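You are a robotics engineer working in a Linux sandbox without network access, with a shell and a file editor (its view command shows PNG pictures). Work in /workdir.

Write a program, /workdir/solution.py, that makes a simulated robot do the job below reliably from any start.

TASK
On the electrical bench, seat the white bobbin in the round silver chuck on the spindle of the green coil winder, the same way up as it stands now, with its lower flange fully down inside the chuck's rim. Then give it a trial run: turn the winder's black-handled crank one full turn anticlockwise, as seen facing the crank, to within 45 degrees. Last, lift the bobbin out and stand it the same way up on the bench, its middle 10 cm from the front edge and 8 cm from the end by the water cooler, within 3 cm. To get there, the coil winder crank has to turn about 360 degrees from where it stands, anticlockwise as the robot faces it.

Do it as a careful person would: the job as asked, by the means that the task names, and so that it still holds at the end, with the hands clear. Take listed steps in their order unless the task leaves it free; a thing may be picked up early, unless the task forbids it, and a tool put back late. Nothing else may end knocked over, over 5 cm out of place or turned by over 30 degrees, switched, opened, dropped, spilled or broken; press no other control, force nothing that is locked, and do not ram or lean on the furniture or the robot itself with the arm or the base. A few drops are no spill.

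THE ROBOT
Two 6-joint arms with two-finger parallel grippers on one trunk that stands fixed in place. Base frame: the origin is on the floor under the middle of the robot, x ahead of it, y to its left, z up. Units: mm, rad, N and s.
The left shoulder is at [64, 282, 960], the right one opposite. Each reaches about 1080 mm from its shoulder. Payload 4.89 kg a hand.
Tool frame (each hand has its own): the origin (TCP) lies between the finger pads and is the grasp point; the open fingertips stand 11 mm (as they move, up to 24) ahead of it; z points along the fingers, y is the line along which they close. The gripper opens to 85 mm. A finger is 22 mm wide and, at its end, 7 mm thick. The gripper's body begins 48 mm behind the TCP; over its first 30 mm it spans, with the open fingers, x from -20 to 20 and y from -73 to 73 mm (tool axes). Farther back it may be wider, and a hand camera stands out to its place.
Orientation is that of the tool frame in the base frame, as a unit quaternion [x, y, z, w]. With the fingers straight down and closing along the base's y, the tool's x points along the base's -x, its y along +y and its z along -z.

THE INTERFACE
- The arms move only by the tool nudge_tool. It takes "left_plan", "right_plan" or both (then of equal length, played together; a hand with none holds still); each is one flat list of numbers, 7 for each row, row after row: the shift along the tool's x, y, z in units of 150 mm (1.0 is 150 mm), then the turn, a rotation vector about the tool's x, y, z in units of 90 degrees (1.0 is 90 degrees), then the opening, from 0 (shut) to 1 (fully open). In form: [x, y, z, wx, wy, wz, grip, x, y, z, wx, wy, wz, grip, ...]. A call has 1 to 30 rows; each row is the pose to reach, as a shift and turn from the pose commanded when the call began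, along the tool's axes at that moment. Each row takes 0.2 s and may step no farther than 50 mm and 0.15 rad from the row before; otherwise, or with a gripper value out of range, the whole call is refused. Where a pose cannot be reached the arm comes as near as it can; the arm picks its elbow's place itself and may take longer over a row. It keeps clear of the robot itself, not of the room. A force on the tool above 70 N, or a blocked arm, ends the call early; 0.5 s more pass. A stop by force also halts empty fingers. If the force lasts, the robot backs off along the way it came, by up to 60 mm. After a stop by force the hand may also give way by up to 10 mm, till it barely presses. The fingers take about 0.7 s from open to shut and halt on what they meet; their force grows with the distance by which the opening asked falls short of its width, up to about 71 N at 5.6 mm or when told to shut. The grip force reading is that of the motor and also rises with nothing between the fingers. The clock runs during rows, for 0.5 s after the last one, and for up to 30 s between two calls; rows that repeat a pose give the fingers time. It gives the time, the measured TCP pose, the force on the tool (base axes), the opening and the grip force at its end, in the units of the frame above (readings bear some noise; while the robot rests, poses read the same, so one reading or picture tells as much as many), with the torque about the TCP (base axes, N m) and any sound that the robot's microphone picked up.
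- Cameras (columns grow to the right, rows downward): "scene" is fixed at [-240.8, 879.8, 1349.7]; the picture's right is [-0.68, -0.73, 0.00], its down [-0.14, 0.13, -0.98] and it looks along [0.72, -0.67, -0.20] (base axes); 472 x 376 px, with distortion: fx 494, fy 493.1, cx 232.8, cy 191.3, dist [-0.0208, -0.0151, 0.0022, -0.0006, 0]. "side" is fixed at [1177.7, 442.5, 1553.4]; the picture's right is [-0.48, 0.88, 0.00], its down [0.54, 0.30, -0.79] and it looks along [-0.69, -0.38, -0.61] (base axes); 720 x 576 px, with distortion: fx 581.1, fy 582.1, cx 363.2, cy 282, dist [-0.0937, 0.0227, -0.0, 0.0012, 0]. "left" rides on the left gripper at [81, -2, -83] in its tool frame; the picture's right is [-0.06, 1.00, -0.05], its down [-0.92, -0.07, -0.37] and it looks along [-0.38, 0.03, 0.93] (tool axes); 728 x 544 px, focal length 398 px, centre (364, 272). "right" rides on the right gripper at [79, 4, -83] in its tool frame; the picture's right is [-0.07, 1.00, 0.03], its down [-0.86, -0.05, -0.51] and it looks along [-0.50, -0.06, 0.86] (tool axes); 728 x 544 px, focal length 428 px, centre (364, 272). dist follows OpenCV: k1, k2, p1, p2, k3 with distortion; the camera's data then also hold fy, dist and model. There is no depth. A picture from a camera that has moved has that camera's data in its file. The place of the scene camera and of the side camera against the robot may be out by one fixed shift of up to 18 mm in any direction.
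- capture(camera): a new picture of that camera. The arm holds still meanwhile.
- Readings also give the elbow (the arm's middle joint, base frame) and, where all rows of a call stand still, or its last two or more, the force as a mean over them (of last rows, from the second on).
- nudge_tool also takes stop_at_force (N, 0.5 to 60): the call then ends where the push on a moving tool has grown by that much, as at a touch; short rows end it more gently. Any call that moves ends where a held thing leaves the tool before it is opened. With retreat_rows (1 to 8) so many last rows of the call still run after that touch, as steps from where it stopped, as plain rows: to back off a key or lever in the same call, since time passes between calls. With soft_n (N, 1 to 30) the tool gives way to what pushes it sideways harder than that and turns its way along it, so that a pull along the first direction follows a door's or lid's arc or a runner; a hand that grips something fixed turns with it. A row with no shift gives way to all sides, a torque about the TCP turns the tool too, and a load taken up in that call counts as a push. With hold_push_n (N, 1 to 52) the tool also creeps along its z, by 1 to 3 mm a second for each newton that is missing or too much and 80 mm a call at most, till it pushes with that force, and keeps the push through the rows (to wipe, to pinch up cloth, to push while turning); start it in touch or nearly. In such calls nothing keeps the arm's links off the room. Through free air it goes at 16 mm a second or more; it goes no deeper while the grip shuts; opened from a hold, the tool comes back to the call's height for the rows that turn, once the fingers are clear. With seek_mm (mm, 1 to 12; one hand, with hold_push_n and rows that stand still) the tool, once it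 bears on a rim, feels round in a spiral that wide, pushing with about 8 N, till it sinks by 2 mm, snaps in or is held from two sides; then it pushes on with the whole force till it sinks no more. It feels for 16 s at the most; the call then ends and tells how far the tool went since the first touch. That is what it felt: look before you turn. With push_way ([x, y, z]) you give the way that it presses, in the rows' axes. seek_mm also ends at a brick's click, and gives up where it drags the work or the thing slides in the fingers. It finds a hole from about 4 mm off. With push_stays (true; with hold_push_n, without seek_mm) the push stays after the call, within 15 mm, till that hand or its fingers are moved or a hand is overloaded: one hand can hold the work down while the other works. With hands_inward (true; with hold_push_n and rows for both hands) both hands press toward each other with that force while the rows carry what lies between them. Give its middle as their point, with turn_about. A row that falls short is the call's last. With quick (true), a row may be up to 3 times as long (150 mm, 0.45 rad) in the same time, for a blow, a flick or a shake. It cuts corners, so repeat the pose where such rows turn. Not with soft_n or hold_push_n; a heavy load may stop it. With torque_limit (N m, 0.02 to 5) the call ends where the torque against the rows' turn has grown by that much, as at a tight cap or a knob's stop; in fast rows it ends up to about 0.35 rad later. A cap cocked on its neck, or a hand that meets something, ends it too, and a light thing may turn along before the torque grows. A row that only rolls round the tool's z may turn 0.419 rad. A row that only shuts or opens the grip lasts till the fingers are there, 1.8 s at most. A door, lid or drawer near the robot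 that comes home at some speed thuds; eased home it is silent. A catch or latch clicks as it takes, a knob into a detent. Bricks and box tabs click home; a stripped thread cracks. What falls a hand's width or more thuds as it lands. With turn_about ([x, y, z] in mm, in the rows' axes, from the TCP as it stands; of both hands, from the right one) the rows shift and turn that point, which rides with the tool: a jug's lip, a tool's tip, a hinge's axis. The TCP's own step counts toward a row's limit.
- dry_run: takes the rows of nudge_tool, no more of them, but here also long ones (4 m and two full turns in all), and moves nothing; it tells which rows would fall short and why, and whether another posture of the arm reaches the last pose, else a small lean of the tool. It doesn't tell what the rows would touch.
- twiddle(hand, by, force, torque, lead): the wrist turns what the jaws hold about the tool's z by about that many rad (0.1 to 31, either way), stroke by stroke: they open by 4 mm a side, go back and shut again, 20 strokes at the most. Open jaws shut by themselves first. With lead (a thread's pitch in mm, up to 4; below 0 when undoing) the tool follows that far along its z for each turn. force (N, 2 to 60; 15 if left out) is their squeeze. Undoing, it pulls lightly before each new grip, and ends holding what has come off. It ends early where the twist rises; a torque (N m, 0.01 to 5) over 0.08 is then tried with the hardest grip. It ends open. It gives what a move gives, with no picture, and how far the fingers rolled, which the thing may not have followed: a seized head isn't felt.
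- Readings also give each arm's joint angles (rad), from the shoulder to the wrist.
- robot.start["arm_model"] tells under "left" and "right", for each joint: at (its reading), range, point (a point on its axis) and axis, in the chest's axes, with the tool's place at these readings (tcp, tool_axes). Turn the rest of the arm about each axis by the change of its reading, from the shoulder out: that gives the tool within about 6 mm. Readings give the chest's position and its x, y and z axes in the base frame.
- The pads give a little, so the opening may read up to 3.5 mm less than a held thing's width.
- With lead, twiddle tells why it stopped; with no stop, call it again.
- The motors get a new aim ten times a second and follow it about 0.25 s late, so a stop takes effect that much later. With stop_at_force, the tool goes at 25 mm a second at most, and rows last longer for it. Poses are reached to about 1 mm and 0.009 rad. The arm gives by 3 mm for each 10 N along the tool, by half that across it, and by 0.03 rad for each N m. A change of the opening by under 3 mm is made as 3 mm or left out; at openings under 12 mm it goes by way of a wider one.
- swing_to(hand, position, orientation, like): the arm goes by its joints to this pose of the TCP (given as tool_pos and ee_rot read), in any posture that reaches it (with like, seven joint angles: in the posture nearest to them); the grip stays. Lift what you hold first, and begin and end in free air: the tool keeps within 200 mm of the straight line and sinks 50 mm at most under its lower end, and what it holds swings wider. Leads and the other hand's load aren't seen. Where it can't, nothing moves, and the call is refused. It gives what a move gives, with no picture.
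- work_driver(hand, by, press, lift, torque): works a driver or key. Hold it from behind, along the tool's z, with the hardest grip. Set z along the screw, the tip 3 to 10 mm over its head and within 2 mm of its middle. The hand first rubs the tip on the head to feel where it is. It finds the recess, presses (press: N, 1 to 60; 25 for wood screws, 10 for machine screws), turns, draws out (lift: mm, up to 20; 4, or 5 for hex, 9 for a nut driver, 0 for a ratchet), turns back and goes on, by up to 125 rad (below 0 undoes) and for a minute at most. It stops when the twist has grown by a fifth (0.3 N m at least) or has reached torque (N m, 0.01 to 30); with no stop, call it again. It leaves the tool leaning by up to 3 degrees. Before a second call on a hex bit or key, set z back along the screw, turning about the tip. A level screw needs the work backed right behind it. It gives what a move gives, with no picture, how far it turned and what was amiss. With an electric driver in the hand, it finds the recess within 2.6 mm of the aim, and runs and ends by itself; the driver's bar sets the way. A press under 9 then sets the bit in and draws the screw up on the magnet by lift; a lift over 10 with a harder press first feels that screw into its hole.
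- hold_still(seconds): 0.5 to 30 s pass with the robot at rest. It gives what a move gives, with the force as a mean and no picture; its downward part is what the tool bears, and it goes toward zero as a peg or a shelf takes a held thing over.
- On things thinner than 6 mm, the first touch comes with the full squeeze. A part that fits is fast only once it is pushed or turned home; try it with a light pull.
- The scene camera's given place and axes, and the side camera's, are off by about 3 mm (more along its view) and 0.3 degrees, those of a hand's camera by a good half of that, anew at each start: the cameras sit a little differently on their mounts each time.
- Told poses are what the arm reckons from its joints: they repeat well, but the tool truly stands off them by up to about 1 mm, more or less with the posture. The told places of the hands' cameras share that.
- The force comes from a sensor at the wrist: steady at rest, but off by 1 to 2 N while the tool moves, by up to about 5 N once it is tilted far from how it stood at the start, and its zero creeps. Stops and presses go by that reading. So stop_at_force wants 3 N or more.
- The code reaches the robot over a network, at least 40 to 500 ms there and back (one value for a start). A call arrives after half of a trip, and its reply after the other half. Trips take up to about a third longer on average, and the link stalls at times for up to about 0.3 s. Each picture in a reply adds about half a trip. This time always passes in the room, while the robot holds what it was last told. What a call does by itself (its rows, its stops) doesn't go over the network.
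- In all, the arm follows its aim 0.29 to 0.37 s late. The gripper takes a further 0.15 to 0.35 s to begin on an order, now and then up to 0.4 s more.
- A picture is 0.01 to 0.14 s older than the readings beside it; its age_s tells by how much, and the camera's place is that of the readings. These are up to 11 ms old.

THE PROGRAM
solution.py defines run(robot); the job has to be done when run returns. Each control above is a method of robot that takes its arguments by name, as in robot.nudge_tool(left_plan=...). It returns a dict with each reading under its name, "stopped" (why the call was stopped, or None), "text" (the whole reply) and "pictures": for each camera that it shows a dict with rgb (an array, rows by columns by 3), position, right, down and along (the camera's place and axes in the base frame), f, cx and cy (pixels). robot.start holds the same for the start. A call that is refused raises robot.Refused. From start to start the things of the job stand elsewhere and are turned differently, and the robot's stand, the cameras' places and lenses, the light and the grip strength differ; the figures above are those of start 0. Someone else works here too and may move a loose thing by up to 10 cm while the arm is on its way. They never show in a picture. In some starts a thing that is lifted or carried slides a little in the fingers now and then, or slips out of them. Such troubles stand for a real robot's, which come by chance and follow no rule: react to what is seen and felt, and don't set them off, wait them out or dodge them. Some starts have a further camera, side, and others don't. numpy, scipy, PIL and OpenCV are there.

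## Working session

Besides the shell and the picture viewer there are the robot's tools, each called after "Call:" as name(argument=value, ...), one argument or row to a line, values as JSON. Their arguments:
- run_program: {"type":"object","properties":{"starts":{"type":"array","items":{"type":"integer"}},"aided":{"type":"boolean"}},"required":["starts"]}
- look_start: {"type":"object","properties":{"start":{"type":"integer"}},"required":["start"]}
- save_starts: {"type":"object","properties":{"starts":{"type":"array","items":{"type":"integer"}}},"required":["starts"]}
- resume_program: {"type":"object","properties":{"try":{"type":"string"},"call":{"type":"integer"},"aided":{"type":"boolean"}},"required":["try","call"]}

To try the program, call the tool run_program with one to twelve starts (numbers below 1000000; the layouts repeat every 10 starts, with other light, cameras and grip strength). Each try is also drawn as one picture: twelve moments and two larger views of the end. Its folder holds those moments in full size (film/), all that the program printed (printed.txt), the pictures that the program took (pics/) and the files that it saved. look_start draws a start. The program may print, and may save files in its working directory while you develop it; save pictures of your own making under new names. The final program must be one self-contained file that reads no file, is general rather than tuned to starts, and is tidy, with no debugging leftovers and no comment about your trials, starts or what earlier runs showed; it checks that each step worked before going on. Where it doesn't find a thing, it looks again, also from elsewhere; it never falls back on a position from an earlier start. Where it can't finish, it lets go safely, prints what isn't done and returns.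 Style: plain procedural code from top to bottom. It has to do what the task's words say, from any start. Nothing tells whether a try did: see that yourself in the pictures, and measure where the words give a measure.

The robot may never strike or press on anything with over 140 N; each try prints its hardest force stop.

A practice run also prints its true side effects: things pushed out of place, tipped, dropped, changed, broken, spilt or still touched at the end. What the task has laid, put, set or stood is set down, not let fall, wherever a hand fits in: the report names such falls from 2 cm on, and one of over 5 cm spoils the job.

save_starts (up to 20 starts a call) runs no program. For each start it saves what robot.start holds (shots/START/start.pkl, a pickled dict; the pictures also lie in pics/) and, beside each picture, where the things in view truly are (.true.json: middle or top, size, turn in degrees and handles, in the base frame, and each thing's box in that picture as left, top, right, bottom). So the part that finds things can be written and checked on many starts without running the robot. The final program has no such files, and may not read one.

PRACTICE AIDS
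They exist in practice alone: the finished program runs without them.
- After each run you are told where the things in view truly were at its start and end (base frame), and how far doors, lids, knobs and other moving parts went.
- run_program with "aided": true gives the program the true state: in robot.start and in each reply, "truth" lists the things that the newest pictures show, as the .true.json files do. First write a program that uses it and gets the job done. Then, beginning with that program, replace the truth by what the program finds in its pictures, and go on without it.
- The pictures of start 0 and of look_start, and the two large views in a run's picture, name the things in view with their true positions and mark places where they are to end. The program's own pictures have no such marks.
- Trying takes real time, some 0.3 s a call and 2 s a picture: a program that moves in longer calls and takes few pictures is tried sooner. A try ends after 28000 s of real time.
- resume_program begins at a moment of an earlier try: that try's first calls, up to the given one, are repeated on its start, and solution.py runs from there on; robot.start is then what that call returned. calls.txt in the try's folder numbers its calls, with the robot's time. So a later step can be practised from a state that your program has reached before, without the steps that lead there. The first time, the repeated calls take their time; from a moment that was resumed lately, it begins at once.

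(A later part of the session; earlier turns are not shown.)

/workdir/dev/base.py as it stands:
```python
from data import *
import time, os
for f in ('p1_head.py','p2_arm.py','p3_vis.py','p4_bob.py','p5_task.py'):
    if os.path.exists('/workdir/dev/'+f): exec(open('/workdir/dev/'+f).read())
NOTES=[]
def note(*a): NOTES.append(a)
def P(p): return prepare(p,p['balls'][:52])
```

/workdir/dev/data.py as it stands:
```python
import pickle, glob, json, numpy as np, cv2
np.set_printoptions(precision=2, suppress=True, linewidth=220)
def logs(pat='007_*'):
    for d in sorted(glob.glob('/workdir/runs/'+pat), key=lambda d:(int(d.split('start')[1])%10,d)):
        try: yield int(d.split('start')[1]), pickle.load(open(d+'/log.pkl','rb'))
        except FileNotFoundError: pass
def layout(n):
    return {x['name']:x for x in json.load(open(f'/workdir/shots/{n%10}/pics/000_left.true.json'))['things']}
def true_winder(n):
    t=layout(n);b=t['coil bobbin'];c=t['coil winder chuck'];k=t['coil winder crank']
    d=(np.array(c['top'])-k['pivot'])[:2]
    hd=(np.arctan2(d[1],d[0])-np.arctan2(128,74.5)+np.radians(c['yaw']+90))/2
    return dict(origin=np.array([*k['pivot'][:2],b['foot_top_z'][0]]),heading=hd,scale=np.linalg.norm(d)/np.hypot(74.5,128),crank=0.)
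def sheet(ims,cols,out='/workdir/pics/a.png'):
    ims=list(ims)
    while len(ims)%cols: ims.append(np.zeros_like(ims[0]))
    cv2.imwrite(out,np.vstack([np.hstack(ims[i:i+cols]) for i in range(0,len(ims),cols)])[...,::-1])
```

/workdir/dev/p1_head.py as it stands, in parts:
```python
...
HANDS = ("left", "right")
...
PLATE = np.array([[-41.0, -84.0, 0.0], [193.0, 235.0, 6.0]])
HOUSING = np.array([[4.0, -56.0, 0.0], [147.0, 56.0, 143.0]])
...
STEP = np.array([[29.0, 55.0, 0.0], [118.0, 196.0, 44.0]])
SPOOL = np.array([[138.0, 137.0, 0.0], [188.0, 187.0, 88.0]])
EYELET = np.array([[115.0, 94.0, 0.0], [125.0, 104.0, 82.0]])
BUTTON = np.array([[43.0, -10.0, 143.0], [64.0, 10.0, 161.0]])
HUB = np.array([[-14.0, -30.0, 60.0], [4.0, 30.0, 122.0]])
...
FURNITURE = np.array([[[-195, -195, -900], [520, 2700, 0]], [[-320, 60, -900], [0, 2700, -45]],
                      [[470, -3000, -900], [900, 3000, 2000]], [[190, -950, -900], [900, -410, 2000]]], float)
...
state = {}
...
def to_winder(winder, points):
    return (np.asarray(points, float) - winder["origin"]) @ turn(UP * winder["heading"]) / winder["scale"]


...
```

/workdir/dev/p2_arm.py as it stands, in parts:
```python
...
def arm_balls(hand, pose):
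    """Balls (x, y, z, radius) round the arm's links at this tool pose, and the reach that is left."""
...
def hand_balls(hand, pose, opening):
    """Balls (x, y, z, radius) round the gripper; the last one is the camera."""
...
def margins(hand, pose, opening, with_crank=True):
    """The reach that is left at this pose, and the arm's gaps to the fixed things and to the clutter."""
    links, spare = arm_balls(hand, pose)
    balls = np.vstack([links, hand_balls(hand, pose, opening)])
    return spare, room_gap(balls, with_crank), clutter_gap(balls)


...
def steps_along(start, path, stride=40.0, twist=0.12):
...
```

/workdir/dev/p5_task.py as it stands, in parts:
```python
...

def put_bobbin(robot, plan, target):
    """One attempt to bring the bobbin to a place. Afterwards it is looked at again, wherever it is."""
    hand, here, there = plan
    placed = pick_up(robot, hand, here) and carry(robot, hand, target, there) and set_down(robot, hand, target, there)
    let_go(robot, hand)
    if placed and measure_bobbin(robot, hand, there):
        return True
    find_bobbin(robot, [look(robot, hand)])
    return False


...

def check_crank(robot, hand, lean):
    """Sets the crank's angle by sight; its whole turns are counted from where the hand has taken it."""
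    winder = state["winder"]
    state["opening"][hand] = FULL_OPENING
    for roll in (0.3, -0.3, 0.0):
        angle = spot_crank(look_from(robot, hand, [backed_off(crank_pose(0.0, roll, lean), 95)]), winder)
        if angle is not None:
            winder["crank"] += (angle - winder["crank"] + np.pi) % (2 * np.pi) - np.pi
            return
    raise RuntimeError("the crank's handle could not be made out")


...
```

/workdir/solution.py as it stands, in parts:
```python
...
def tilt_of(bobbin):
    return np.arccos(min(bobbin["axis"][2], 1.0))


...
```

Call:
run_program(
  starts=[110,111,112,113,114,115,116,117,118,119,121,123],
  aided=true,
)

```text
start 110: the program ran to its end; ended at 207 s after 92 calls; force stops 0; side effects: none; picture: runs/013_start110/film.png
truly, at the start (base frame, mm): coil bobbin middle [783.0, 302.0, 929.0], turned -149.0 degrees; coil winder chuck top [814.0, 151.0, 958.0], turned -86.0 degrees; coil winder crank middle [720.0, 16.0, 1028.0], turned to -0.0 degrees (shut 0.0, open 360.0)
truly, at the end (base frame, mm): coil bobbin middle [661.0, -98.0, 929.0], turned -152.0 degrees; coil winder chuck top [814.0, 151.0, 958.0], turned -86.0 degrees; coil winder crank middle [721.0, 15.0, 1028.0], turned to 359.2 degrees (shut 0.0, open 360.0)
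truly, parts that move: coil winder crank turns from 0 (shut) to 360 (open) degrees: -0 at the start, -1 to 359.2 on the way, 359.2 at the end; coil winder spindle turns from 0 (shut) to 360 (open) degrees: -0 at the start, -4.1 to 1436.8 on the way, 1436.8 at the end; coil winder supply spool turns from 0 (shut) to 360 (open) degrees: 0 at the start, 0 to 679.3 on the way, 679.3 at the end; coil winder zero button slides from 0 (shut) to 4 (open) mm: -0 at the start, -0 to -0 on the way, -0 at the end; fuse tester test button slides from 0 (shut) to 4 (open) mm: -0 at the start, -0 to -0 on the way, -0 at the end; electrical bench pliers drawer slides from 0 (shut) to 348 (open) mm: 0 at the start, 0 to 0 on the way, 0 at the end; electrical bench bobbins drawer slides from 0 (shut) to 348 (open) mm: 0 at the start, 0 to 0 on the way, 0 at the end

start 111: the program ran to its end; ended at 192 s after 93 calls; force stops 0; side effects: none; picture: runs/013_start111/film.png
truly, at the start (base frame, mm): coil bobbin middle [723.0, 106.0, 830.0], turned 111.0 degrees; coil winder chuck top [762.0, -44.0, 855.0], turned -142.0 degrees; coil winder crank middle [616.0, -42.0, 917.0], turned to -0.0 degrees (shut 0.0, open 360.0); coil winder zero button middle [661.0, -99.0, 943.0], slid to -0.0 (shut 0.0, open 4.0); cartridge fuse middle [879.0, 193.0, 843.0], turned -142.0 degrees; cartridge fuse middle [919.0, 224.0, 843.0], turned -142.0 degrees; coil winder spindle middle [762.0, -44.0, 852.0], turned to -0.0 degrees (shut 0.0, open 360.0); cartridge fuse middle [958.0, 255.0, 843.0], turned -142.0 degrees; coil winder supply spool middle [831.0, -86.0, 852.0], turned to 0.0 degrees (shut 0.0, open 360.0)
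truly, at the end (base frame, mm): coil bobbin middle [513.0, -56.0, 830.0], turned 20.0 degrees; coil winder chuck top [762.0, -44.0, 855.0], turned -142.0 degrees; coil winder crank middle [616.0, -43.0, 917.0], turned to 358.3 degrees (shut 0.0, open 360.0)
truly, parts that move: coil winder crank turns from 0 (shut) to 360 (open) degrees: -0 at the start, -0.5 to 358.3 on the way, 358.3 at the end; coil winder zero button slides from 0 (shut) to 4 (open) mm: -0 at the start, -0 to -0 on the way, -0 at the end; coil winder spindle turns from 0 (shut) to 360 (open) degrees: -0 at the start, -2.2 to 1433.2 on the way, 1433.2 at the end; coil winder supply spool turns from 0 (shut) to 360 (open) degrees: 0 at the start, 0 to 474.1 on the way, 474.1 at the end; fuse tester test button slides from 0 (shut) to 4 (open) mm: -0 at the start, -0 to -0 on the way, -0 at the end; electrical bench pliers drawer slides from 0 (shut) to 309 (open) mm: 48.2 at the start, 48.2 to 48.2 on the way, 48.2 at the end

start 112: the program ran to its end; ended at 170 s after 92 calls; force stops 0; side effects: none; picture: runs/013_start112/film.png
truly, at the start (base frame, mm): coil bobbin middle [691.0, 143.0, 918.0], turned 74.0 degrees; coil winder chuck top [837.0, 83.0, 946.0], turned -89.0 degrees; coil winder crank middle [740.0, -45.0, 1014.0], turned to -0.0 degrees (shut 0.0, open 360.0); coil winder zero button middle [819.0, -43.0, 1043.0], slid to -0.0 (shut 0.0, open 4.0); cartridge fuse middle [694.0, 298.0, 932.0], turned -64.0 degrees
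truly, at the end (base frame, mm): coil bobbin middle [680.0, -153.0, 918.0], turned 82.0 degrees; coil winder chuck top [837.0, 83.0, 946.0], turned -89.0 degrees; coil winder crank middle [740.0, -44.0, 1014.0], turned to 362.1 degrees (shut 0.0, open 360.0)
truly, parts that move: coil winder crank turns from 0 (shut) to 360 (open) degrees: -0 at the start, -0 to 362.1 on the way, 362.1 at the end; coil winder zero button slides from 0 (shut) to 4 (open) mm: -0 at the start, -0 to -0 on the way, -0 at the end; coil winder spindle turns from 0 (shut) to 360 (open) degrees: -0 at the start, -0 to 1448.4 on the way, 1448.2 at the end; coil winder supply spool turns from 0 (shut) to 360 (open) degrees: 0 at the start, 0 to 492.4 on the way, 492.4 at the end; fuse tester test button slides from 0 (shut) to 4 (open) mm: -0 at the start, -0 to -0 on the way, -0 at the end; electrical bench pliers drawer slides from 0 (shut) to 340 (open) mm: 0 at the start, 0 to 0 on the way, 0 at the end; electrical bench bobbins drawer slides from 0 (shut) to 340 (open) mm: 0 at the start, 0 to 0 on the way, 0 at the end

start 113: the program ran to its end; ended at 205 s after 93 calls; force stops 0; side effects: none; picture: runs/013_start113/film.png
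truly, at the start (base frame, mm): coil bobbin middle [746.0, 114.0, 806.0], turned 136.0 degrees; coil winder chuck top [950.0, 101.0, 832.0], turned -84.0 degrees; coil winder crank middle [873.0, -19.0, 893.0], turned to -0.0 degrees (shut 0.0, open 360.0)
truly, at the end (base frame, mm): coil bobbin middle [835.0, -110.0, 806.0], turned 160.0 degrees; coil winder chuck top [950.0, 101.0, 832.0], turned -84.0 degrees; coil winder crank middle [873.0, -19.0, 893.0], turned to 359.2 degrees (shut 0.0, open 360.0)
truly, parts that move: coil winder crank turns from 0 (shut) to 360 (open) degrees: -0 at the start, -0 to 359.2 on the way, 359.2 at the end; coil winder spindle turns from 0 (shut) to 360 (open) degrees: -0 at the start, -0.1 to 1436.7 on the way, 1436.7 at the end; coil winder supply spool turns from 0 (shut) to 360 (open) degrees: 0 at the start, 0 to 644.9 on the way, 644.9 at the end; coil winder zero button slides from 0 (shut) to 4 (open) mm: -0 at the start, -0 to -0 on the way, -0 at the end; fuse tester test button slides from 0 (shut) to 4 (open) mm: -0 at the start, -0 to -0 on the way, -0 at the end; electrical bench pliers drawer slides from 0 (shut) to 303 (open) mm: 48.1 at the start, 48.1 to 48.1 on the way, 48.1 at the end; electrical bench bobbins drawer slides from 0 (shut) to 303 (open) mm: 0 at the start, 0 to 0 on the way, 0 at the end

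start 114: the program ran to its end; ended at 198 s after 92 calls; force stops 0; side effects: none; picture: runs/013_start114/film.png
truly, at the start (base frame, mm): coil bobbin middle [682.0, 184.0, 829.0], turned 106.0 degrees; coil winder chuck top [828.0, 101.0, 855.0], turned -89.0 degrees; coil winder crank middle [738.0, -16.0, 918.0], turned to -0.0 degrees (shut 0.0, open 360.0); cartridge fuse middle [709.0, 308.0, 844.0], turned -125.0 degrees; cartridge fuse middle [709.0, 390.0, 844.0], turned -89.0 degrees; cartridge fuse middle [708.0, 443.0, 844.0], turned -89.0 degrees; cartridge fuse middle [708.0, 495.0, 844.0], turned -89.0 degrees; fuse tester test button middle [851.0, 450.0, 852.0], slid to -0.0 (shut 0.0, open 4.0); coil winder spindle middle [828.0, 101.0, 853.0], turned to -0.0 degrees (shut 0.0, open 360.0); coil winder zero button middle [810.0, -15.0, 945.0], slid to -0.0 (shut 0.0, open 4.0); coil winder supply spool middle [905.0, 130.0, 853.0], turned to 0.0 degrees (shut 0.0, open 360.0)
truly, at the end (base frame, mm): coil bobbin middle [687.0, -109.0, 829.0], turned 149.0 degrees; coil winder chuck top [828.0, 101.0, 855.0], turned -89.0 degrees; coil winder crank middle [738.0, -17.0, 918.0], turned to 358.9 degrees (shut 0.0, open 360.0)
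truly, parts that move: coil winder crank turns from 0 (shut) to 360 (open) degrees: -0 at the start, -0 to 358.9 on the way, 358.9 at the end; fuse tester test button slides from 0 (shut) to 4 (open) mm: -0 at the start, -0 to -0 on the way, -0 at the end; coil winder spindle turns from 0 (shut) to 360 (open) degrees: -0 at the start, -0 to 1435.8 on the way, 1435.8 at the end; coil winder zero button slides from 0 (shut) to 4 (open) mm: -0 at the start, -0 to -0 on the way, -0 at the end; coil winder supply spool turns from 0 (shut) to 360 (open) degrees: 0 at the start, 0 to 302.9 on the way, 302.9 at the end; electrical bench pliers drawer slides from 0 (shut) to 313 (open) mm: 59.9 at the start, 59.9 to 59.9 on the way, 59.9 at the end; electrical bench bobbins drawer slides from 0 (shut) to 313 (open) mm: 0 at the start, 0 to 0 on the way, 0 at the end

start 115: the program ran to its end; ended at 182 s after 92 calls; force stops 0; side effects: none; picture: runs/013_start115/film.png
truly, at the start (base frame, mm): coil bobbin middle [663.0, 110.0, 914.0], turned 94.0 degrees; coil winder chuck top [818.0, -51.0, 943.0], turned -95.0 degrees; coil winder crank middle [707.0, -168.0, 1011.0], turned to -0.0 degrees (shut 0.0, open 360.0); coil winder zero button middle [786.0, -174.0, 1040.0], slid to -0.0 (shut 0.0, open 4.0)
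truly, at the end (base frame, mm): coil bobbin middle [632.0, -267.0, 914.0], turned 88.0 degrees; coil winder chuck top [818.0, -51.0, 943.0], turned -95.0 degrees; coil winder crank middle [707.0, -168.0, 1011.0], turned to 358.6 degrees (shut 0.0, open 360.0)
truly, parts that move: coil winder crank turns from 0 (shut) to 360 (open) degrees: -0 at the start, -0 to 358.6 on the way, 358.6 at the end; coil winder zero button slides from 0 (shut) to 4 (open) mm: -0 at the start, -0 to -0 on the way, -0 at the end; coil winder spindle turns from 0 (shut) to 360 (open) degrees: -0 at the start, -0.1 to 1434.3 on the way, 1434.3 at the end; coil winder supply spool turns from 0 (shut) to 360 (open) degrees: 0 at the start, 0 to 682 on the way, 681.8 at the end; fuse tester test button slides from 0 (shut) to 4 (open) mm: -0 at the start, -0 to -0 on the way, -0 at the end; electrical bench pliers drawer slides from 0 (shut) to 341 (open) mm: 0 at the start, 0 to 0 on the way, 0 at the end; electrical bench bobbins drawer slides from 0 (shut) to 341 (open) mm: 0 at the start, 0 to 0 on the way, 0 at the end

start 116: the program ran to its end; ended at 186 s after 92 calls; force stops 0; side effects: none; picture: runs/013_start116/film.png
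truly, at the start (base frame, mm): coil bobbin middle [652.0, 62.0, 846.0], turned 10.0 degrees; coil winder chuck top [839.0, 33.0, 872.0], turned -89.0 degrees; coil winder crank middle [750.0, -85.0, 935.0], turned to -0.0 degrees (shut 0.0, open 360.0); cartridge fuse middle [722.0, 230.0, 859.0], turned -115.0 degrees; cartridge fuse middle [716.0, 321.0, 859.0], turned -89.0 degrees; cartridge fuse middle [715.0, 372.0, 859.0], turned -89.0 degrees; coil winder zero button middle [823.0, -83.0, 961.0], slid to -0.0 (shut 0.0, open 4.0); cartridge fuse middle [714.0, 424.0, 859.0], turned -89.0 degrees
truly, at the end (base frame, mm): coil bobbin middle [702.0, -176.0, 846.0], turned 78.0 degrees; coil winder chuck top [839.0, 33.0, 872.0], turned -89.0 degrees; coil winder crank middle [750.0, -84.0, 935.0], turned to 362.2 degrees (shut 0.0, open 360.0)
truly, parts that move: coil winder crank turns from 0 (shut) to 360 (open) degrees: -0 at the start, -0.1 to 362.2 on the way, 362.2 at the end; coil winder zero button slides from 0 (shut) to 4 (open) mm: -0 at the start, -0 to -0 on the way, -0 at the end; coil winder spindle turns from 0 (shut) to 360 (open) degrees: -0 at the start, -0.3 to 1448.7 on the way, 1448.7 at the end; coil winder supply spool turns from 0 (shut) to 360 (open) degrees: 0 at the start, 0 to 546.9 on the way, 546.9 at the end; fuse tester test button slides from 0 (shut) to 4 (open) mm: -0 at the start, -0 to -0 on the way, -0 at the end; electrical bench pliers drawer slides from 0 (shut) to 313 (open) mm: 0 at the start, 0 to 0 on the way, 0 at the end; electrical bench bobbins drawer slides from 0 (shut) to 313 (open) mm: 0 at the start, 0 to 0 on the way, 0 at the end

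start 117: the program ran to its end; ended at 182 s after 93 calls; force stops 0; side effects: none; picture: runs/013_start117/film.png
truly, at the start (base frame, mm): coil bobbin middle [721.0, 265.0, 847.0], turned 128.0 degrees; coil winder chuck top [807.0, 141.0, 872.0], turned -86.0 degrees; coil winder crank middle [722.0, 19.0, 935.0], turned to -0.0 degrees (shut 0.0, open 360.0); cartridge fuse middle [659.0, 349.0, 861.0], turned -67.0 degrees; cartridge fuse middle [672.0, 426.0, 861.0], turned -86.0 degrees; cartridge fuse middle [669.0, 478.0, 861.0], turned -86.0 degrees; cartridge fuse middle [665.0, 529.0, 861.0], turned -86.0 degrees; fuse tester test button middle [812.0, 493.0, 869.0], slid to -0.0 (shut 0.0, open 4.0); coil winder spindle middle [807.0, 141.0, 870.0], turned to -0.0 degrees (shut 0.0, open 360.0); coil winder zero button middle [795.0, 24.0, 962.0], slid to -0.0 (shut 0.0, open 4.0)
truly, at the end (base frame, mm): coil bobbin middle [675.0, -79.0, 847.0], turned -140.0 degrees; coil winder chuck top [807.0, 141.0, 872.0], turned -86.0 degrees; coil winder crank middle [722.0, 19.0, 935.0], turned to 359.1 degrees (shut 0.0, open 360.0); cartridge fuse middle [659.0, 349.0, 861.0], turned -67.0 degrees
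truly, parts that move: coil winder crank turns from 0 (shut) to 360 (open) degrees: -0 at the start, -0 to 359.1 on the way, 359.1 at the end; fuse tester test button slides from 0 (shut) to 4 (open) mm: -0 at the start, -0 to -0 on the way, -0 at the end; coil winder spindle turns from 0 (shut) to 360 (open) degrees: -0 at the start, -0 to 1436.3 on the way, 1436.3 at the end; coil winder zero button slides from 0 (shut) to 4 (open) mm: -0 at the start, -0 to -0 on the way, -0 at the end; coil winder supply spool turns from 0 (shut) to 360 (open) degrees: 0 at the start, 0 to 499.9 on the way, 499.9 at the end; electrical bench pliers drawer slides from 0 (shut) to 315 (open) mm: 60.2 at the start, 60.2 to 60.2 on the way, 60.2 at the end; electrical bench bobbins drawer slides from 0 (shut) to 315 (open) mm: 0 at the start, 0 to 0 on the way, 0 at the end

start 118: the program ran to its end; ended at 214 s after 92 calls; force stops 0; side effects: none; picture: runs/013_start118/film.png
truly, at the start (base frame, mm): coil bobbin middle [613.0, 185.0, 923.0], turned -139.0 degrees; coil winder chuck top [829.0, 36.0, 951.0], turned -92.0 degrees; coil winder crank middle [723.0, -86.0, 1020.0], turned to -0.0 degrees (shut 0.0, open 360.0); coil winder zero button middle [803.0, -89.0, 1049.0], slid to -0.0 (shut 0.0, open 4.0)
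truly, at the end (base frame, mm): coil bobbin middle [653.0, -195.0, 923.0], turned -105.0 degrees; coil winder chuck top [829.0, 36.0, 951.0], turned -92.0 degrees; coil winder crank middle [723.0, -87.0, 1020.0], turned to 359.6 degrees (shut 0.0, open 360.0)
truly, parts that move: coil winder crank turns from 0 (shut) to 360 (open) degrees: -0 at the start, -0.8 to 359.6 on the way, 359.6 at the end; coil winder zero button slides from 0 (shut) to 4 (open) mm: -0 at the start, -0 to -0 on the way, -0 at the end; coil winder spindle turns from 0 (shut) to 360 (open) degrees: -0 at the start, -3.3 to 1438.6 on the way, 1438.6 at the end; coil winder supply spool turns from 0 (shut) to 360 (open) degrees: 0 at the start, 0 to 338.5 on the way, 338.5 at the end; fuse tester test button slides from 0 (shut) to 4 (open) mm: -0 at the start, -0 to -0 on the way, -0 at the end; electrical bench pliers drawer slides from 0 (shut) to 343 (open) mm: 30.6 at the start, 30.6 to 30.6 on the way, 30.6 at the end; electrical bench bobbins drawer slides from 0 (shut) to 343 (open) mm: 62.5 at the start, 62.5 to 62.5 on the way, 62.5 at the end

start 119: the program ran to its end; ended at 202 s after 92 calls; force stops 0; side effects: none; picture: runs/013_start119/film.png
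truly, at the start (base frame, mm): coil bobbin middle [605.0, -104.0, 906.0], turned -122.0 degrees; coil winder chuck top [840.0, -70.0, 934.0], turned -96.0 degrees; coil winder crank middle [729.0, -183.0, 1001.0], turned to -0.0 degrees (shut 0.0, open 360.0); electrical bench top top [1033.0, 998.0, 884.0], turned -96.0 degrees; cartridge fuse middle [725.0, 174.0, 920.0], turned -125.0 degrees; coil winder zero button middle [806.0, -191.0, 1030.0], slid to -0.0 (shut 0.0, open 4.0); cartridge fuse middle [749.0, 254.0, 920.0], turned -96.0 degrees; cartridge fuse middle [754.0, 307.0, 920.0], turned -96.0 degrees
truly, at the end (base frame, mm): coil bobbin middle [654.0, -280.0, 906.0], turned -90.0 degrees; coil winder chuck top [840.0, -70.0, 934.0], turned -96.0 degrees; coil winder crank middle [729.0, -184.0, 1001.0], turned to 357.9 degrees (shut 0.0, open 360.0); electrical bench top top [1033.0, 998.0, 884.0], turned -96.0 degrees
truly, parts that move: coil winder crank turns from 0 (shut) to 360 (open) degrees: -0 at the start, -1 to 357.9 on the way, 357.9 at the end; coil winder zero button slides from 0 (shut) to 4 (open) mm: -0 at the start, -0 to -0 on the way, -0 at the end; coil winder spindle turns from 0 (shut) to 360 (open) degrees: -0 at the start, -3.9 to 1431.8 on the way, 1431.6 at the end; coil winder supply spool turns from 0 (shut) to 360 (open) degrees: 0 at the start, 0 to 600.9 on the way, 600.9 at the end; fuse tester test button slides from 0 (shut) to 4 (open) mm: -0 at the start, -0 to -0 on the way, -0 at the end; electrical bench pliers drawer slides from 0 (shut) to 336 (open) mm: 0 at the start, 0 to 0 on the way, 0 at the end

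start 121: the program ran to its end; ended at 187 s after 93 calls; force stops 0; side effects: none; picture: runs/013_start121/film.png
truly, at the start (base frame, mm): coil bobbin middle [723.0, 106.0, 830.0], turned 111.0 degrees; coil winder chuck top [762.0, -44.0, 855.0], turned -142.0 degrees; coil winder crank middle [616.0, -42.0, 917.0], turned to -0.0 degrees (shut 0.0, open 360.0); coil winder zero button middle [661.0, -99.0, 943.0], slid to -0.0 (shut 0.0, open 4.0); coil winder spindle middle [762.0, -44.0, 852.0], turned to -0.0 degrees (shut 0.0, open 360.0); coil winder supply spool middle [831.0, -86.0, 852.0], turned to 0.0 degrees (shut 0.0, open 360.0)
truly, at the end (base frame, mm): coil bobbin middle [513.0, -62.0, 830.0], turned 30.0 degrees; coil winder chuck top [762.0, -44.0, 855.0], turned -142.0 degrees; coil winder crank middle [618.0, -41.0, 917.0], turned to 363.8 degrees (shut 0.0, open 360.0)
truly, parts that move: coil winder crank turns from 0 (shut) to 360 (open) degrees: -0 at the start, -0 to 363.8 on the way, 363.8 at the end; coil winder zero button slides from 0 (shut) to 4 (open) mm: -0 at the start, -0 to -0 on the way, -0 at the end; coil winder spindle turns from 0 (shut) to 360 (open) degrees: -0 at the start, -0 to 1455.4 on the way, 1455.4 at the end; coil winder supply spool turns from 0 (shut) to 360 (open) degrees: 0 at the start, 0 to 515.3 on the way, 515.3 at the end; fuse tester test button slides from 0 (shut) to 4 (open) mm: -0 at the start, -0 to -0 on the way, -0 at the end; electrical bench pliers drawer slides from 0 (shut) to 309 (open) mm: 48.2 at the start, 48.2 to 48.2 on the way, 48.2 at the end

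start 123: the program ran to its end; ended at 184 s after 92 calls; force stops 0; side effects: none; picture: runs/013_start123/film.png
truly, at the start (base frame, mm): coil bobbin middle [746.0, 114.0, 806.0], turned 136.0 degrees; coil winder chuck top [950.0, 101.0, 832.0], turned -84.0 degrees; coil winder crank middle [873.0, -19.0, 893.0], turned to -0.0 degrees (shut 0.0, open 360.0); cartridge fuse middle [815.0, 323.0, 821.0], turned -84.0 degrees; cartridge fuse middle [810.0, 371.0, 821.0], turned -84.0 degrees; cartridge fuse middle [805.0, 419.0, 821.0], turned -84.0 degrees; cartridge fuse middle [801.0, 499.0, 821.0], turned -59.0 degrees
truly, at the end (base frame, mm): coil bobbin middle [835.0, -112.0, 806.0], turned 164.0 degrees; coil winder chuck top [950.0, 101.0, 832.0], turned -84.0 degrees; coil winder crank middle [873.0, -18.0, 893.0], turned to 360.4 degrees (shut 0.0, open 360.0)
truly, parts that move: coil winder crank turns from 0 (shut) to 360 (open) degrees: -0 at the start, -0 to 360.4 on the way, 360.4 at the end; coil winder spindle turns from 0 (shut) to 360 (open) degrees: -0 at the start, -0 to 1441.5 on the way, 1441.5 at the end; coil winder supply spool turns from 0 (shut) to 360 (open) degrees: 0 at the start, 0 to 495 on the way, 495 at the end; coil winder zero button slides from 0 (shut) to 4 (open) mm: -0 at the start, -0 to -0 on the way, -0 at the end; fuse tester test button slides from 0 (shut) to 4 (open) mm: -0 at the start, -0 to -0 on the way, -0 at the end; electrical bench pliers drawer slides from 0 (shut) to 303 (open) mm: 48.1 at the start, 48.1 to 48.1 on the way, 48.1 at the end; electrical bench bobbins drawer slides from 0 (shut) to 303 (open) mm: 0 at the start, 0 to 0 on the way, 0 at the end
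```

```bash
cd /workdir/dev && cp ../solution.py sol_v2_dev.py; cat > summ.py <<'E'
from base import *
import sys
for n,L in logs(sys.argv[1]):
    N=lambda k:[p['what'] for p in L if p['tag']=='note' and p['what'][0]==k]
    mn=lambda k,j:min([x[j] for x in N(k)],default=-1)
    se=N('seated');st=N('stood')
    print(n,'wind %.2f/%.2f cr %.2f cor %.2f ch %.2f conf %.2f still %.2f held %.2f'%(mn('winder',2),mn('winder',3),mn('crank',3),mn('corner',2),mn('chuck',3),mn('confirm',2),mn('still',2),mn('held',2)),
      'moved %.0f slid %.0f tilt %.0f'%(max([np.linalg.norm(x[3][:2]) for x in N('confirm')],default=-1),max([np.linalg.norm(x[3]) for x in N('held')],default=-1),max([np.degrees(tilt_of(x[1])) for x in N('held')],default=-1)),
      'lost',sum(x[1] is not None for x in N('carry')),'down',[round(float(x[2][2]),1) for x in N('down')],'seat',[(round(float(np.hypot(*x[1][:2])),1),round(float(x[1][2]),1),round(float(x[2]),1)) for x in se],
      'F %.0f'%max([np.linalg.norm(x[3]) for x in N('push')],default=-1),'cpu %.0f'%N('cpu')[0][1])
E
python summ.py '013_*'
```

```text
110 wind 0.99/0.86 cr 0.97 cor 1.00 ch 0.90 conf 0.97 still 0.82 held 0.96 moved 1 slid 2 tilt 1 lost 0 down [1.1, -0.7] seat [(0.4, 1.7, 0.8)] F 11 cpu 7
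111 wind 0.77/0.80 cr 1.00 cor 0.80 ch 0.92 conf 0.94 still 0.79 held 0.98 moved 3 slid 3 tilt 2 lost 0 down [1.6, 2.9] seat [(0.3, 2.1, 0.6)] F 12 cpu 6
121 wind 0.82/0.80 cr 0.93 cor 0.74 ch 0.93 conf 0.94 still 0.79 held 0.98 moved 2 slid 1 tilt 0 lost 0 down [1.3, -2.6] seat [(0.4, 2.4, 0.8)] F 17 cpu 6
112 wind 0.79/0.80 cr 1.00 cor 1.00 ch 0.86 conf 0.96 still 0.87 held 0.94 moved 7 slid 1 tilt 1 lost 0 down [3.1, 4.3] seat [(0.3, 3.2, 0.3)] F 17 cpu 7
113 wind 0.99/0.90 cr 1.00 cor 1.00 ch 0.91 conf 0.93 still 0.79 held 0.88 moved 5 slid 1 tilt 2 lost 0 down [3.2, 4.5] seat [(0.9, 3.6, 0.4)] F 26 cpu 6
123 wind 0.96/0.90 cr 0.97 cor 1.00 ch 0.86 conf 0.97 still 0.81 held 0.88 moved 5 slid 1 tilt 2 lost 0 down [1.3, 3.1] seat [(0.8, 2.2, 0.4)] F 15 cpu 7
114 wind 0.73/0.82 cr 1.00 cor 0.78 ch 0.94 conf 0.99 still 0.84 held 1.00 moved 5 slid 2 tilt 1 lost 0 down [2.6, 4.6] seat [(0.7, 2.8, 0.5)] F 12 cpu 6
115 wind 0.96/0.86 cr 0.75 cor 1.00 ch 0.85 conf 0.95 still 0.84 held 0.92 moved 2 slid 2 tilt 1 lost 0 down [1.0, -0.2] seat [(0.6, 1.8, 0.3)] F 21 cpu 6
116 wind 0.98/0.90 cr 0.97 cor 1.00 ch 0.92 conf 0.98 still 0.80 held 0.94 moved 1 slid 1 tilt 1 lost 0 down [0.6, 1.2] seat [(0.6, 1.9, 0.7)] F 20 cpu 7
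117 wind 0.98/0.87 cr 1.00 cor 1.00 ch 0.95 conf 0.98 still 0.85 held 0.98 moved 3 slid 2 tilt 1 lost 0 down [2.1, 2.2] seat [(0.2, 2.4, 0.6)] F 37 cpu 6
118 wind 0.85/0.87 cr 1.00 cor 1.00 ch 0.84 conf 0.96 still 0.78 held 0.93 moved 8 slid 2 tilt 1 lost 0 down [1.9, 2.5] seat [(0.3, 2.6, 0.6)] F 12 cpu 7
119 wind 0.93/0.81 cr 0.85 cor 1.00 ch 0.85 conf 0.91 still 0.82 held 0.86 moved 1 slid 2 tilt 1 lost 0 down [1.2, 1.2] seat [(0.4, 1.6, 0.4)] F 12 cpu 7
```

Call:
run_program(
  starts=[24,28],
)

```text
start 24: the program ran to its end; ended at 218 s after 92 calls; force stops 0; side effects: none; picture: runs/014_start24/film.png
truly, at the start (base frame, mm): coil bobbin middle [682.0, 184.0, 829.0], turned 106.0 degrees; coil winder chuck top [828.0, 101.0, 855.0], turned -89.0 degrees; coil winder crank middle [738.0, -16.0, 918.0], turned to -0.0 degrees (shut 0.0, open 360.0); electrical bench top top [892.0, 1111.0, 809.0], turned -89.0 degrees; cartridge fuse middle [709.0, 308.0, 844.0], turned -125.0 degrees; cartridge fuse middle [709.0, 390.0, 844.0], turned -89.0 degrees; cartridge fuse middle [708.0, 443.0, 844.0], turned -89.0 degrees; cartridge fuse middle [708.0, 495.0, 844.0], turned -89.0 degrees; coil winder zero button middle [810.0, -15.0, 945.0], slid to -0.0 (shut 0.0, open 4.0); fuse tester test button middle [851.0, 450.0, 852.0], slid to -0.0 (shut 0.0, open 4.0); coil winder spindle middle [828.0, 101.0, 853.0], turned to -0.0 degrees (shut 0.0, open 360.0)
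truly, at the end (base frame, mm): coil bobbin middle [689.0, -109.0, 829.0], turned 159.0 degrees; coil winder chuck top [828.0, 101.0, 855.0], turned -89.0 degrees; coil winder crank middle [738.0, -15.0, 918.0], turned to 361.6 degrees (shut 0.0, open 360.0); electrical bench top top [892.0, 1111.0, 809.0], turned -89.0 degrees
truly, parts that move: coil winder crank turns from 0 (shut) to 360 (open) degrees: -0 at the start, -0 to 361.7 on the way, 361.6 at the end; coil winder zero button slides from 0 (shut) to 4 (open) mm: -0 at the start, -0 to -0 on the way, -0 at the end; fuse tester test button slides from 0 (shut) to 4 (open) mm: -0 at the start, -0 to -0 on the way, -0 at the end; coil winder spindle turns from 0 (shut) to 360 (open) degrees: -0 at the start, -0 to 1446.6 on the way, 1446.5 at the end; coil winder supply spool turns from 0 (shut) to 360 (open) degrees: 0 at the start, 0 to 654.6 on the way, 654.6 at the end; electrical bench pliers drawer slides from 0 (shut) to 313 (open) mm: 59.9 at the start, 59.9 to 59.9 on the way, 59.9 at the end; electrical bench bobbins drawer slides from 0 (shut) to 313 (open) mm: 0 at the start, 0 to 0 on the way, 0 at the end

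start 28: the program ran to its end; ended at 174 s after 92 calls; force stops 0; side effects: none; picture: runs/014_start28/film.png
truly, at the start (base frame, mm): coil bobbin middle [613.0, 185.0, 923.0], turned -139.0 degrees; coil winder chuck top [829.0, 36.0, 951.0], turned -92.0 degrees; coil winder crank middle [723.0, -86.0, 1020.0], turned to -0.0 degrees (shut 0.0, open 360.0); cartridge fuse middle [712.0, 306.0, 939.0], turned -92.0 degrees; coil winder zero button middle [803.0, -89.0, 1049.0], slid to -0.0 (shut 0.0, open 4.0); cartridge fuse middle [714.0, 361.0, 939.0], turned -92.0 degrees
truly, at the end (base frame, mm): coil bobbin middle [652.0, -187.0, 923.0], turned -121.0 degrees; coil winder chuck top [829.0, 36.0, 951.0], turned -92.0 degrees; coil winder crank middle [723.0, -88.0, 1020.0], turned to 356.5 degrees (shut 0.0, open 360.0)
truly, parts that move: coil winder crank turns from 0 (shut) to 360 (open) degrees: -0 at the start, -0.3 to 356.5 on the way, 356.5 at the end; coil winder zero button slides from 0 (shut) to 4 (open) mm: -0 at the start, -0 to -0 on the way, -0 at the end; coil winder spindle turns from 0 (shut) to 360 (open) degrees: -0 at the start, -1.1 to 1425.9 on the way, 1425.9 at the end; coil winder supply spool turns from 0 (shut) to 360 (open) degrees: 0 at the start, 0 to 675.7 on the way, 675.7 at the end; fuse tester test button slides from 0 (shut) to 4 (open) mm: -0 at the start, -0 to -0 on the way, -0 at the end; electrical bench pliers drawer slides from 0 (shut) to 343 (open) mm: 30.6 at the start, 30.6 to 30.6 on the way, 30.6 at the end; electrical bench bobbins drawer slides from 0 (shut) to 343 (open) mm: 62.5 at the start, 62.5 to 62.5 on the way, 62.5 at the end
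```

View /workdir/runs/013_start111/film.png

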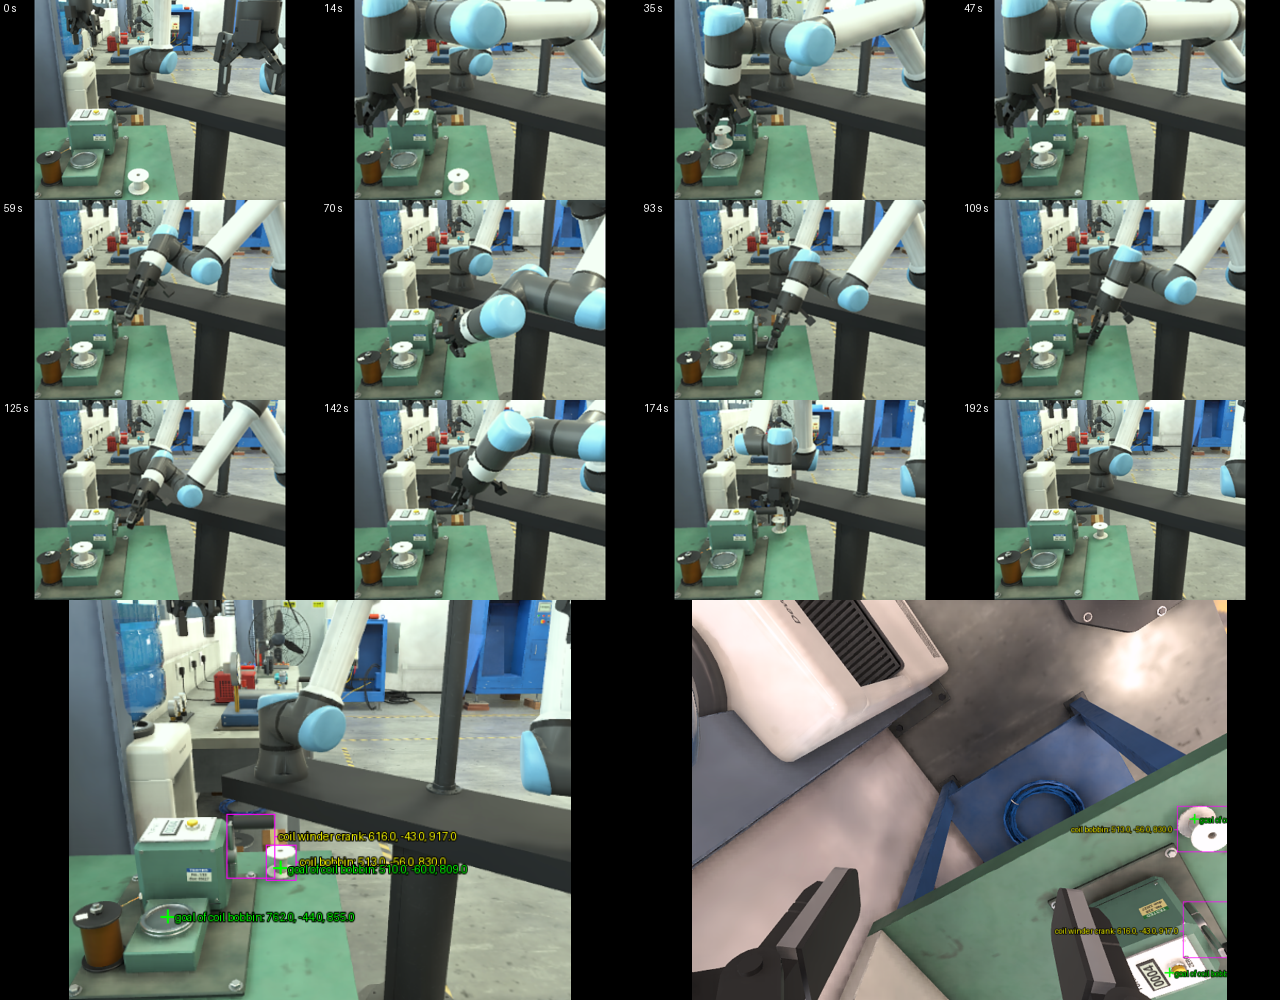

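```bash
cd /workdir/dev && cat > gaps.py <<'E'
from base import *
import sys
for n,L in logs(sys.argv[1]):
    last=[p for p in L if 'rgb' in p][-1];state.update(last['st']);state['winder']=true_winder(n)
    cur={};out=[];mutual=1e9;hands=''
    for i,p in enumerate(L):
        if p['tag']!='move': continue
        h=p['hand']
        if h in cur:
            steps=steps_along(cur[h],p['path'],10.) if not p['stopped'] else [p['end']]
            crank=p['width']<45
            g=np.array([margins(h,s,p['width'],not crank) for s in steps]).min(0)
            out.append((i,*g,crank))
            o=HANDS[1-HANDS.index(h)]
            B=np.vstack([arm_balls(o,cur[o])[0],hand_balls(o,cur[o],85)])
            for s in steps[::2]:
                A=np.vstack([arm_balls(h,s)[0],hand_balls(h,s,85)])
                mutual=min(mutual,(np.linalg.norm(A[:,None,:3]-B[:,:3],axis=2)-A[:,3:]-B[:,3]).min())
        cur[h]=p['end']
    out=np.array(out);c=out[:,4]>0
    hs=[p['hand'][0]+'%.0f'%np.degrees(np.arccos(-p['pose'][1][2,2])) for p in L if p['tag'] in('put_bobbin','check_crank')][::2]
    print(n,'spare %.0f@%d room %.0f@%d crankroom %.0f clutter %.0f@%d mutual %.0f'%(out[:,1].min(),out[out[:,1].argmin(),0],out[~c,2].min(),out[~c][out[~c,2].argmin(),0],out[c,2].min() if c.any() else -1,out[:,3].min(),out[out[:,3].argmin(),0],mutual),hs)
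E
python gaps.py '013_*'
```

```text
110 spare 37@58 room 15@111 crankroom 8 clutter 27@25 mutual 136 ['l40']
111 spare 36@39 room -23@89 crankroom 3 clutter 68@16 mutual 203 ['l29']
121 spare 32@39 room -25@89 crankroom 5 clutter 69@16 mutual 206 ['l29']
112 spare 34@76 room 16@13 crankroom 7 clutter 77@16 mutual 120 ['l40']
113 spare 10@78 room 12@110 crankroom -2 clutter 85@57 mutual 217 ['l45']
123 spare 7@76 room 12@111 crankroom 0 clutter 84@73 mutual 208 ['l45']
114 spare 35@58 room 13@101 crankroom 2 clutter 52@16 mutual 140 ['l40']
115 spare 27@76 room 17@108 crankroom 7 clutter 14@25 mutual 17 ['l45']
116 spare 20@111 room 13@108 crankroom 3 clutter 65@55 mutual 96 ['l39']
117 spare 29@60 room 17@38 crankroom -0 clutter 24@25 mutual 147 ['l39']
118 spare 29@14 room 16@109 crankroom 4 clutter 36@17 mutual 83 ['l40']
119 spare 17@76 room 14@29 crankroom 6 clutter 73@55 mutual 31 ['l45']
```

```bash
cd /workdir/dev && cat > gaps2.py <<'E'
from base import *
import sys
names='plate housing step spool eyelet button hub bench drawers wall cooler'.split()
def worst(h,s,wd):
    w=state['winder'];balls=np.vstack([arm_balls(h,s)[0],hand_balls(h,s,wd)])
    boxes=np.array([PLATE,HOUSING,STEP,SPOOL,EYELET,BUTTON,HUB,*FURNITURE]);local=to_winder(w,balls[:,:3])[:,None]
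    d=np.linalg.norm(np.maximum(np.maximum(boxes[:,0]-local,local-boxes[:,1]),0),axis=2)*w['scale']-balls[:,3:]
    i,j=np.unravel_index(d.argmin(),d.shape);return d[i,j],int(i),names[j],local[i,0].round()
for n,L in logs(sys.argv[1]):
    last=[p for p in L if 'rgb' in p][-1];state.update(last['st']);T=true_winder(n);print(n,state['winder']['origin']-T['origin']);state['winder']=T
    cur={}
    for i,p in enumerate(L):
        if p['tag']!='move': continue
        h=p['hand']
        if h in cur and not p['stopped']:
            g=min((worst(h,s,p['width']) for s in steps_along(cur[h],p['path'],10.)),key=lambda x:x[0])
            if g[0]<float(sys.argv[2]): print('  ',i,h,cur[h][0].round(),p['end'][0].round(),p['width'],round(g[0],1),*g[1:])
        cur[h]=p['end']
E
python gaps2.py '013_start11[137]' 10
```

```text
111 [-1.1   0.88 -0.7 ]
   61 left [633.   7. 862.] [618.  -5. 845.] 20.1 7.0 11 bench [-57.  40.  13.]
   63 left [618.  -5. 845.] [618.  -5. 845.] 20.1 7.7 11 bench [-57.  40.  14.]
   64 left [618.  -5. 845.] [612.  -5. 851.] 33.3 9.2 10 bench [-62.  15.  15.]
   65 left [612.  -5. 851.] [594. -19. 846.] 20.5 8.6 10 bench [-61.  -2.  15.]
   67 left [594. -19. 846.] [578. -30. 853.] 20.8 8.6 11 bench [-61.  -2.  15.]
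   70 left [578. -30. 853.] [578. -37. 844.] 33.7 7.3 10 bench [-57. -49.  13.]
   71 left [578. -37. 844.] [563. -48. 864.] 20.1 7.2 10 bench [-57. -42.  13.]
   89 right [ 381. -370. 1200.] [726. -23. 976.] 69.3 -23.4 2 cooler [ 141. -403.  690.]
   98 right [762. -47. 926.] [764. -45. 892.] 69.3 7.6 34 spool [123. 140.  97.]
113 [-1.03 -0.28 -2.43]
   61 left [840.  30. 867.] [840.  22. 838.] 19.6 9.4 10 plate [-49.  41.  20.]
   63 left [840.  22. 838.] [842.   2. 820.] 19.6 1.5 29 plate [-44.  33.  12.]
   65 left [842.   2. 820.] [842.   2. 820.] 19.6 4.9 11 plate [-49.  40.  13.]
   66 left [842.   2. 820.] [836.  -1. 825.] 32.9 6.6 10 bench [-57.  12.  13.]
   67 left [836.  -1. 825.] [838. -26. 820.] 20.3 4.6 10 bench [-57.   3.  10.]
   69 left [838. -26. 820.] [840. -45. 826.] 20.3 7.8 11 bench [-57.   2.  14.]
   72 left [840. -45. 826.] [847. -48. 821.] 33.2 6.2 10 plate [-51. -51.  14.]
   73 left [847. -48. 821.] [849. -66. 840.] 19.9 8.1 10 plate [-50. -50.  18.]
117 [-0.71 -0.35 -0.14]
   63 left [690.  63. 880.] [691.  42. 860.] 20.5 3.4 29 plate [-45.  31.  14.]
   65 left [691.  42. 860.] [691.  42. 860.] 20.5 7.5 11 plate [-51.  39.  14.]
   66 left [691.  42. 860.] [686.  38. 867.] 34.1 10.0 10 bench [-58.  13.  16.]
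   67 left [686.  38. 867.] [688.  14. 862.] 21.1 7.2 10 bench [-57.   2.  13.]
   72 left [689.  -5. 869.] [694.  -9. 861.] 33.2 9.1 28 plate [-46. -49.  20.]
```

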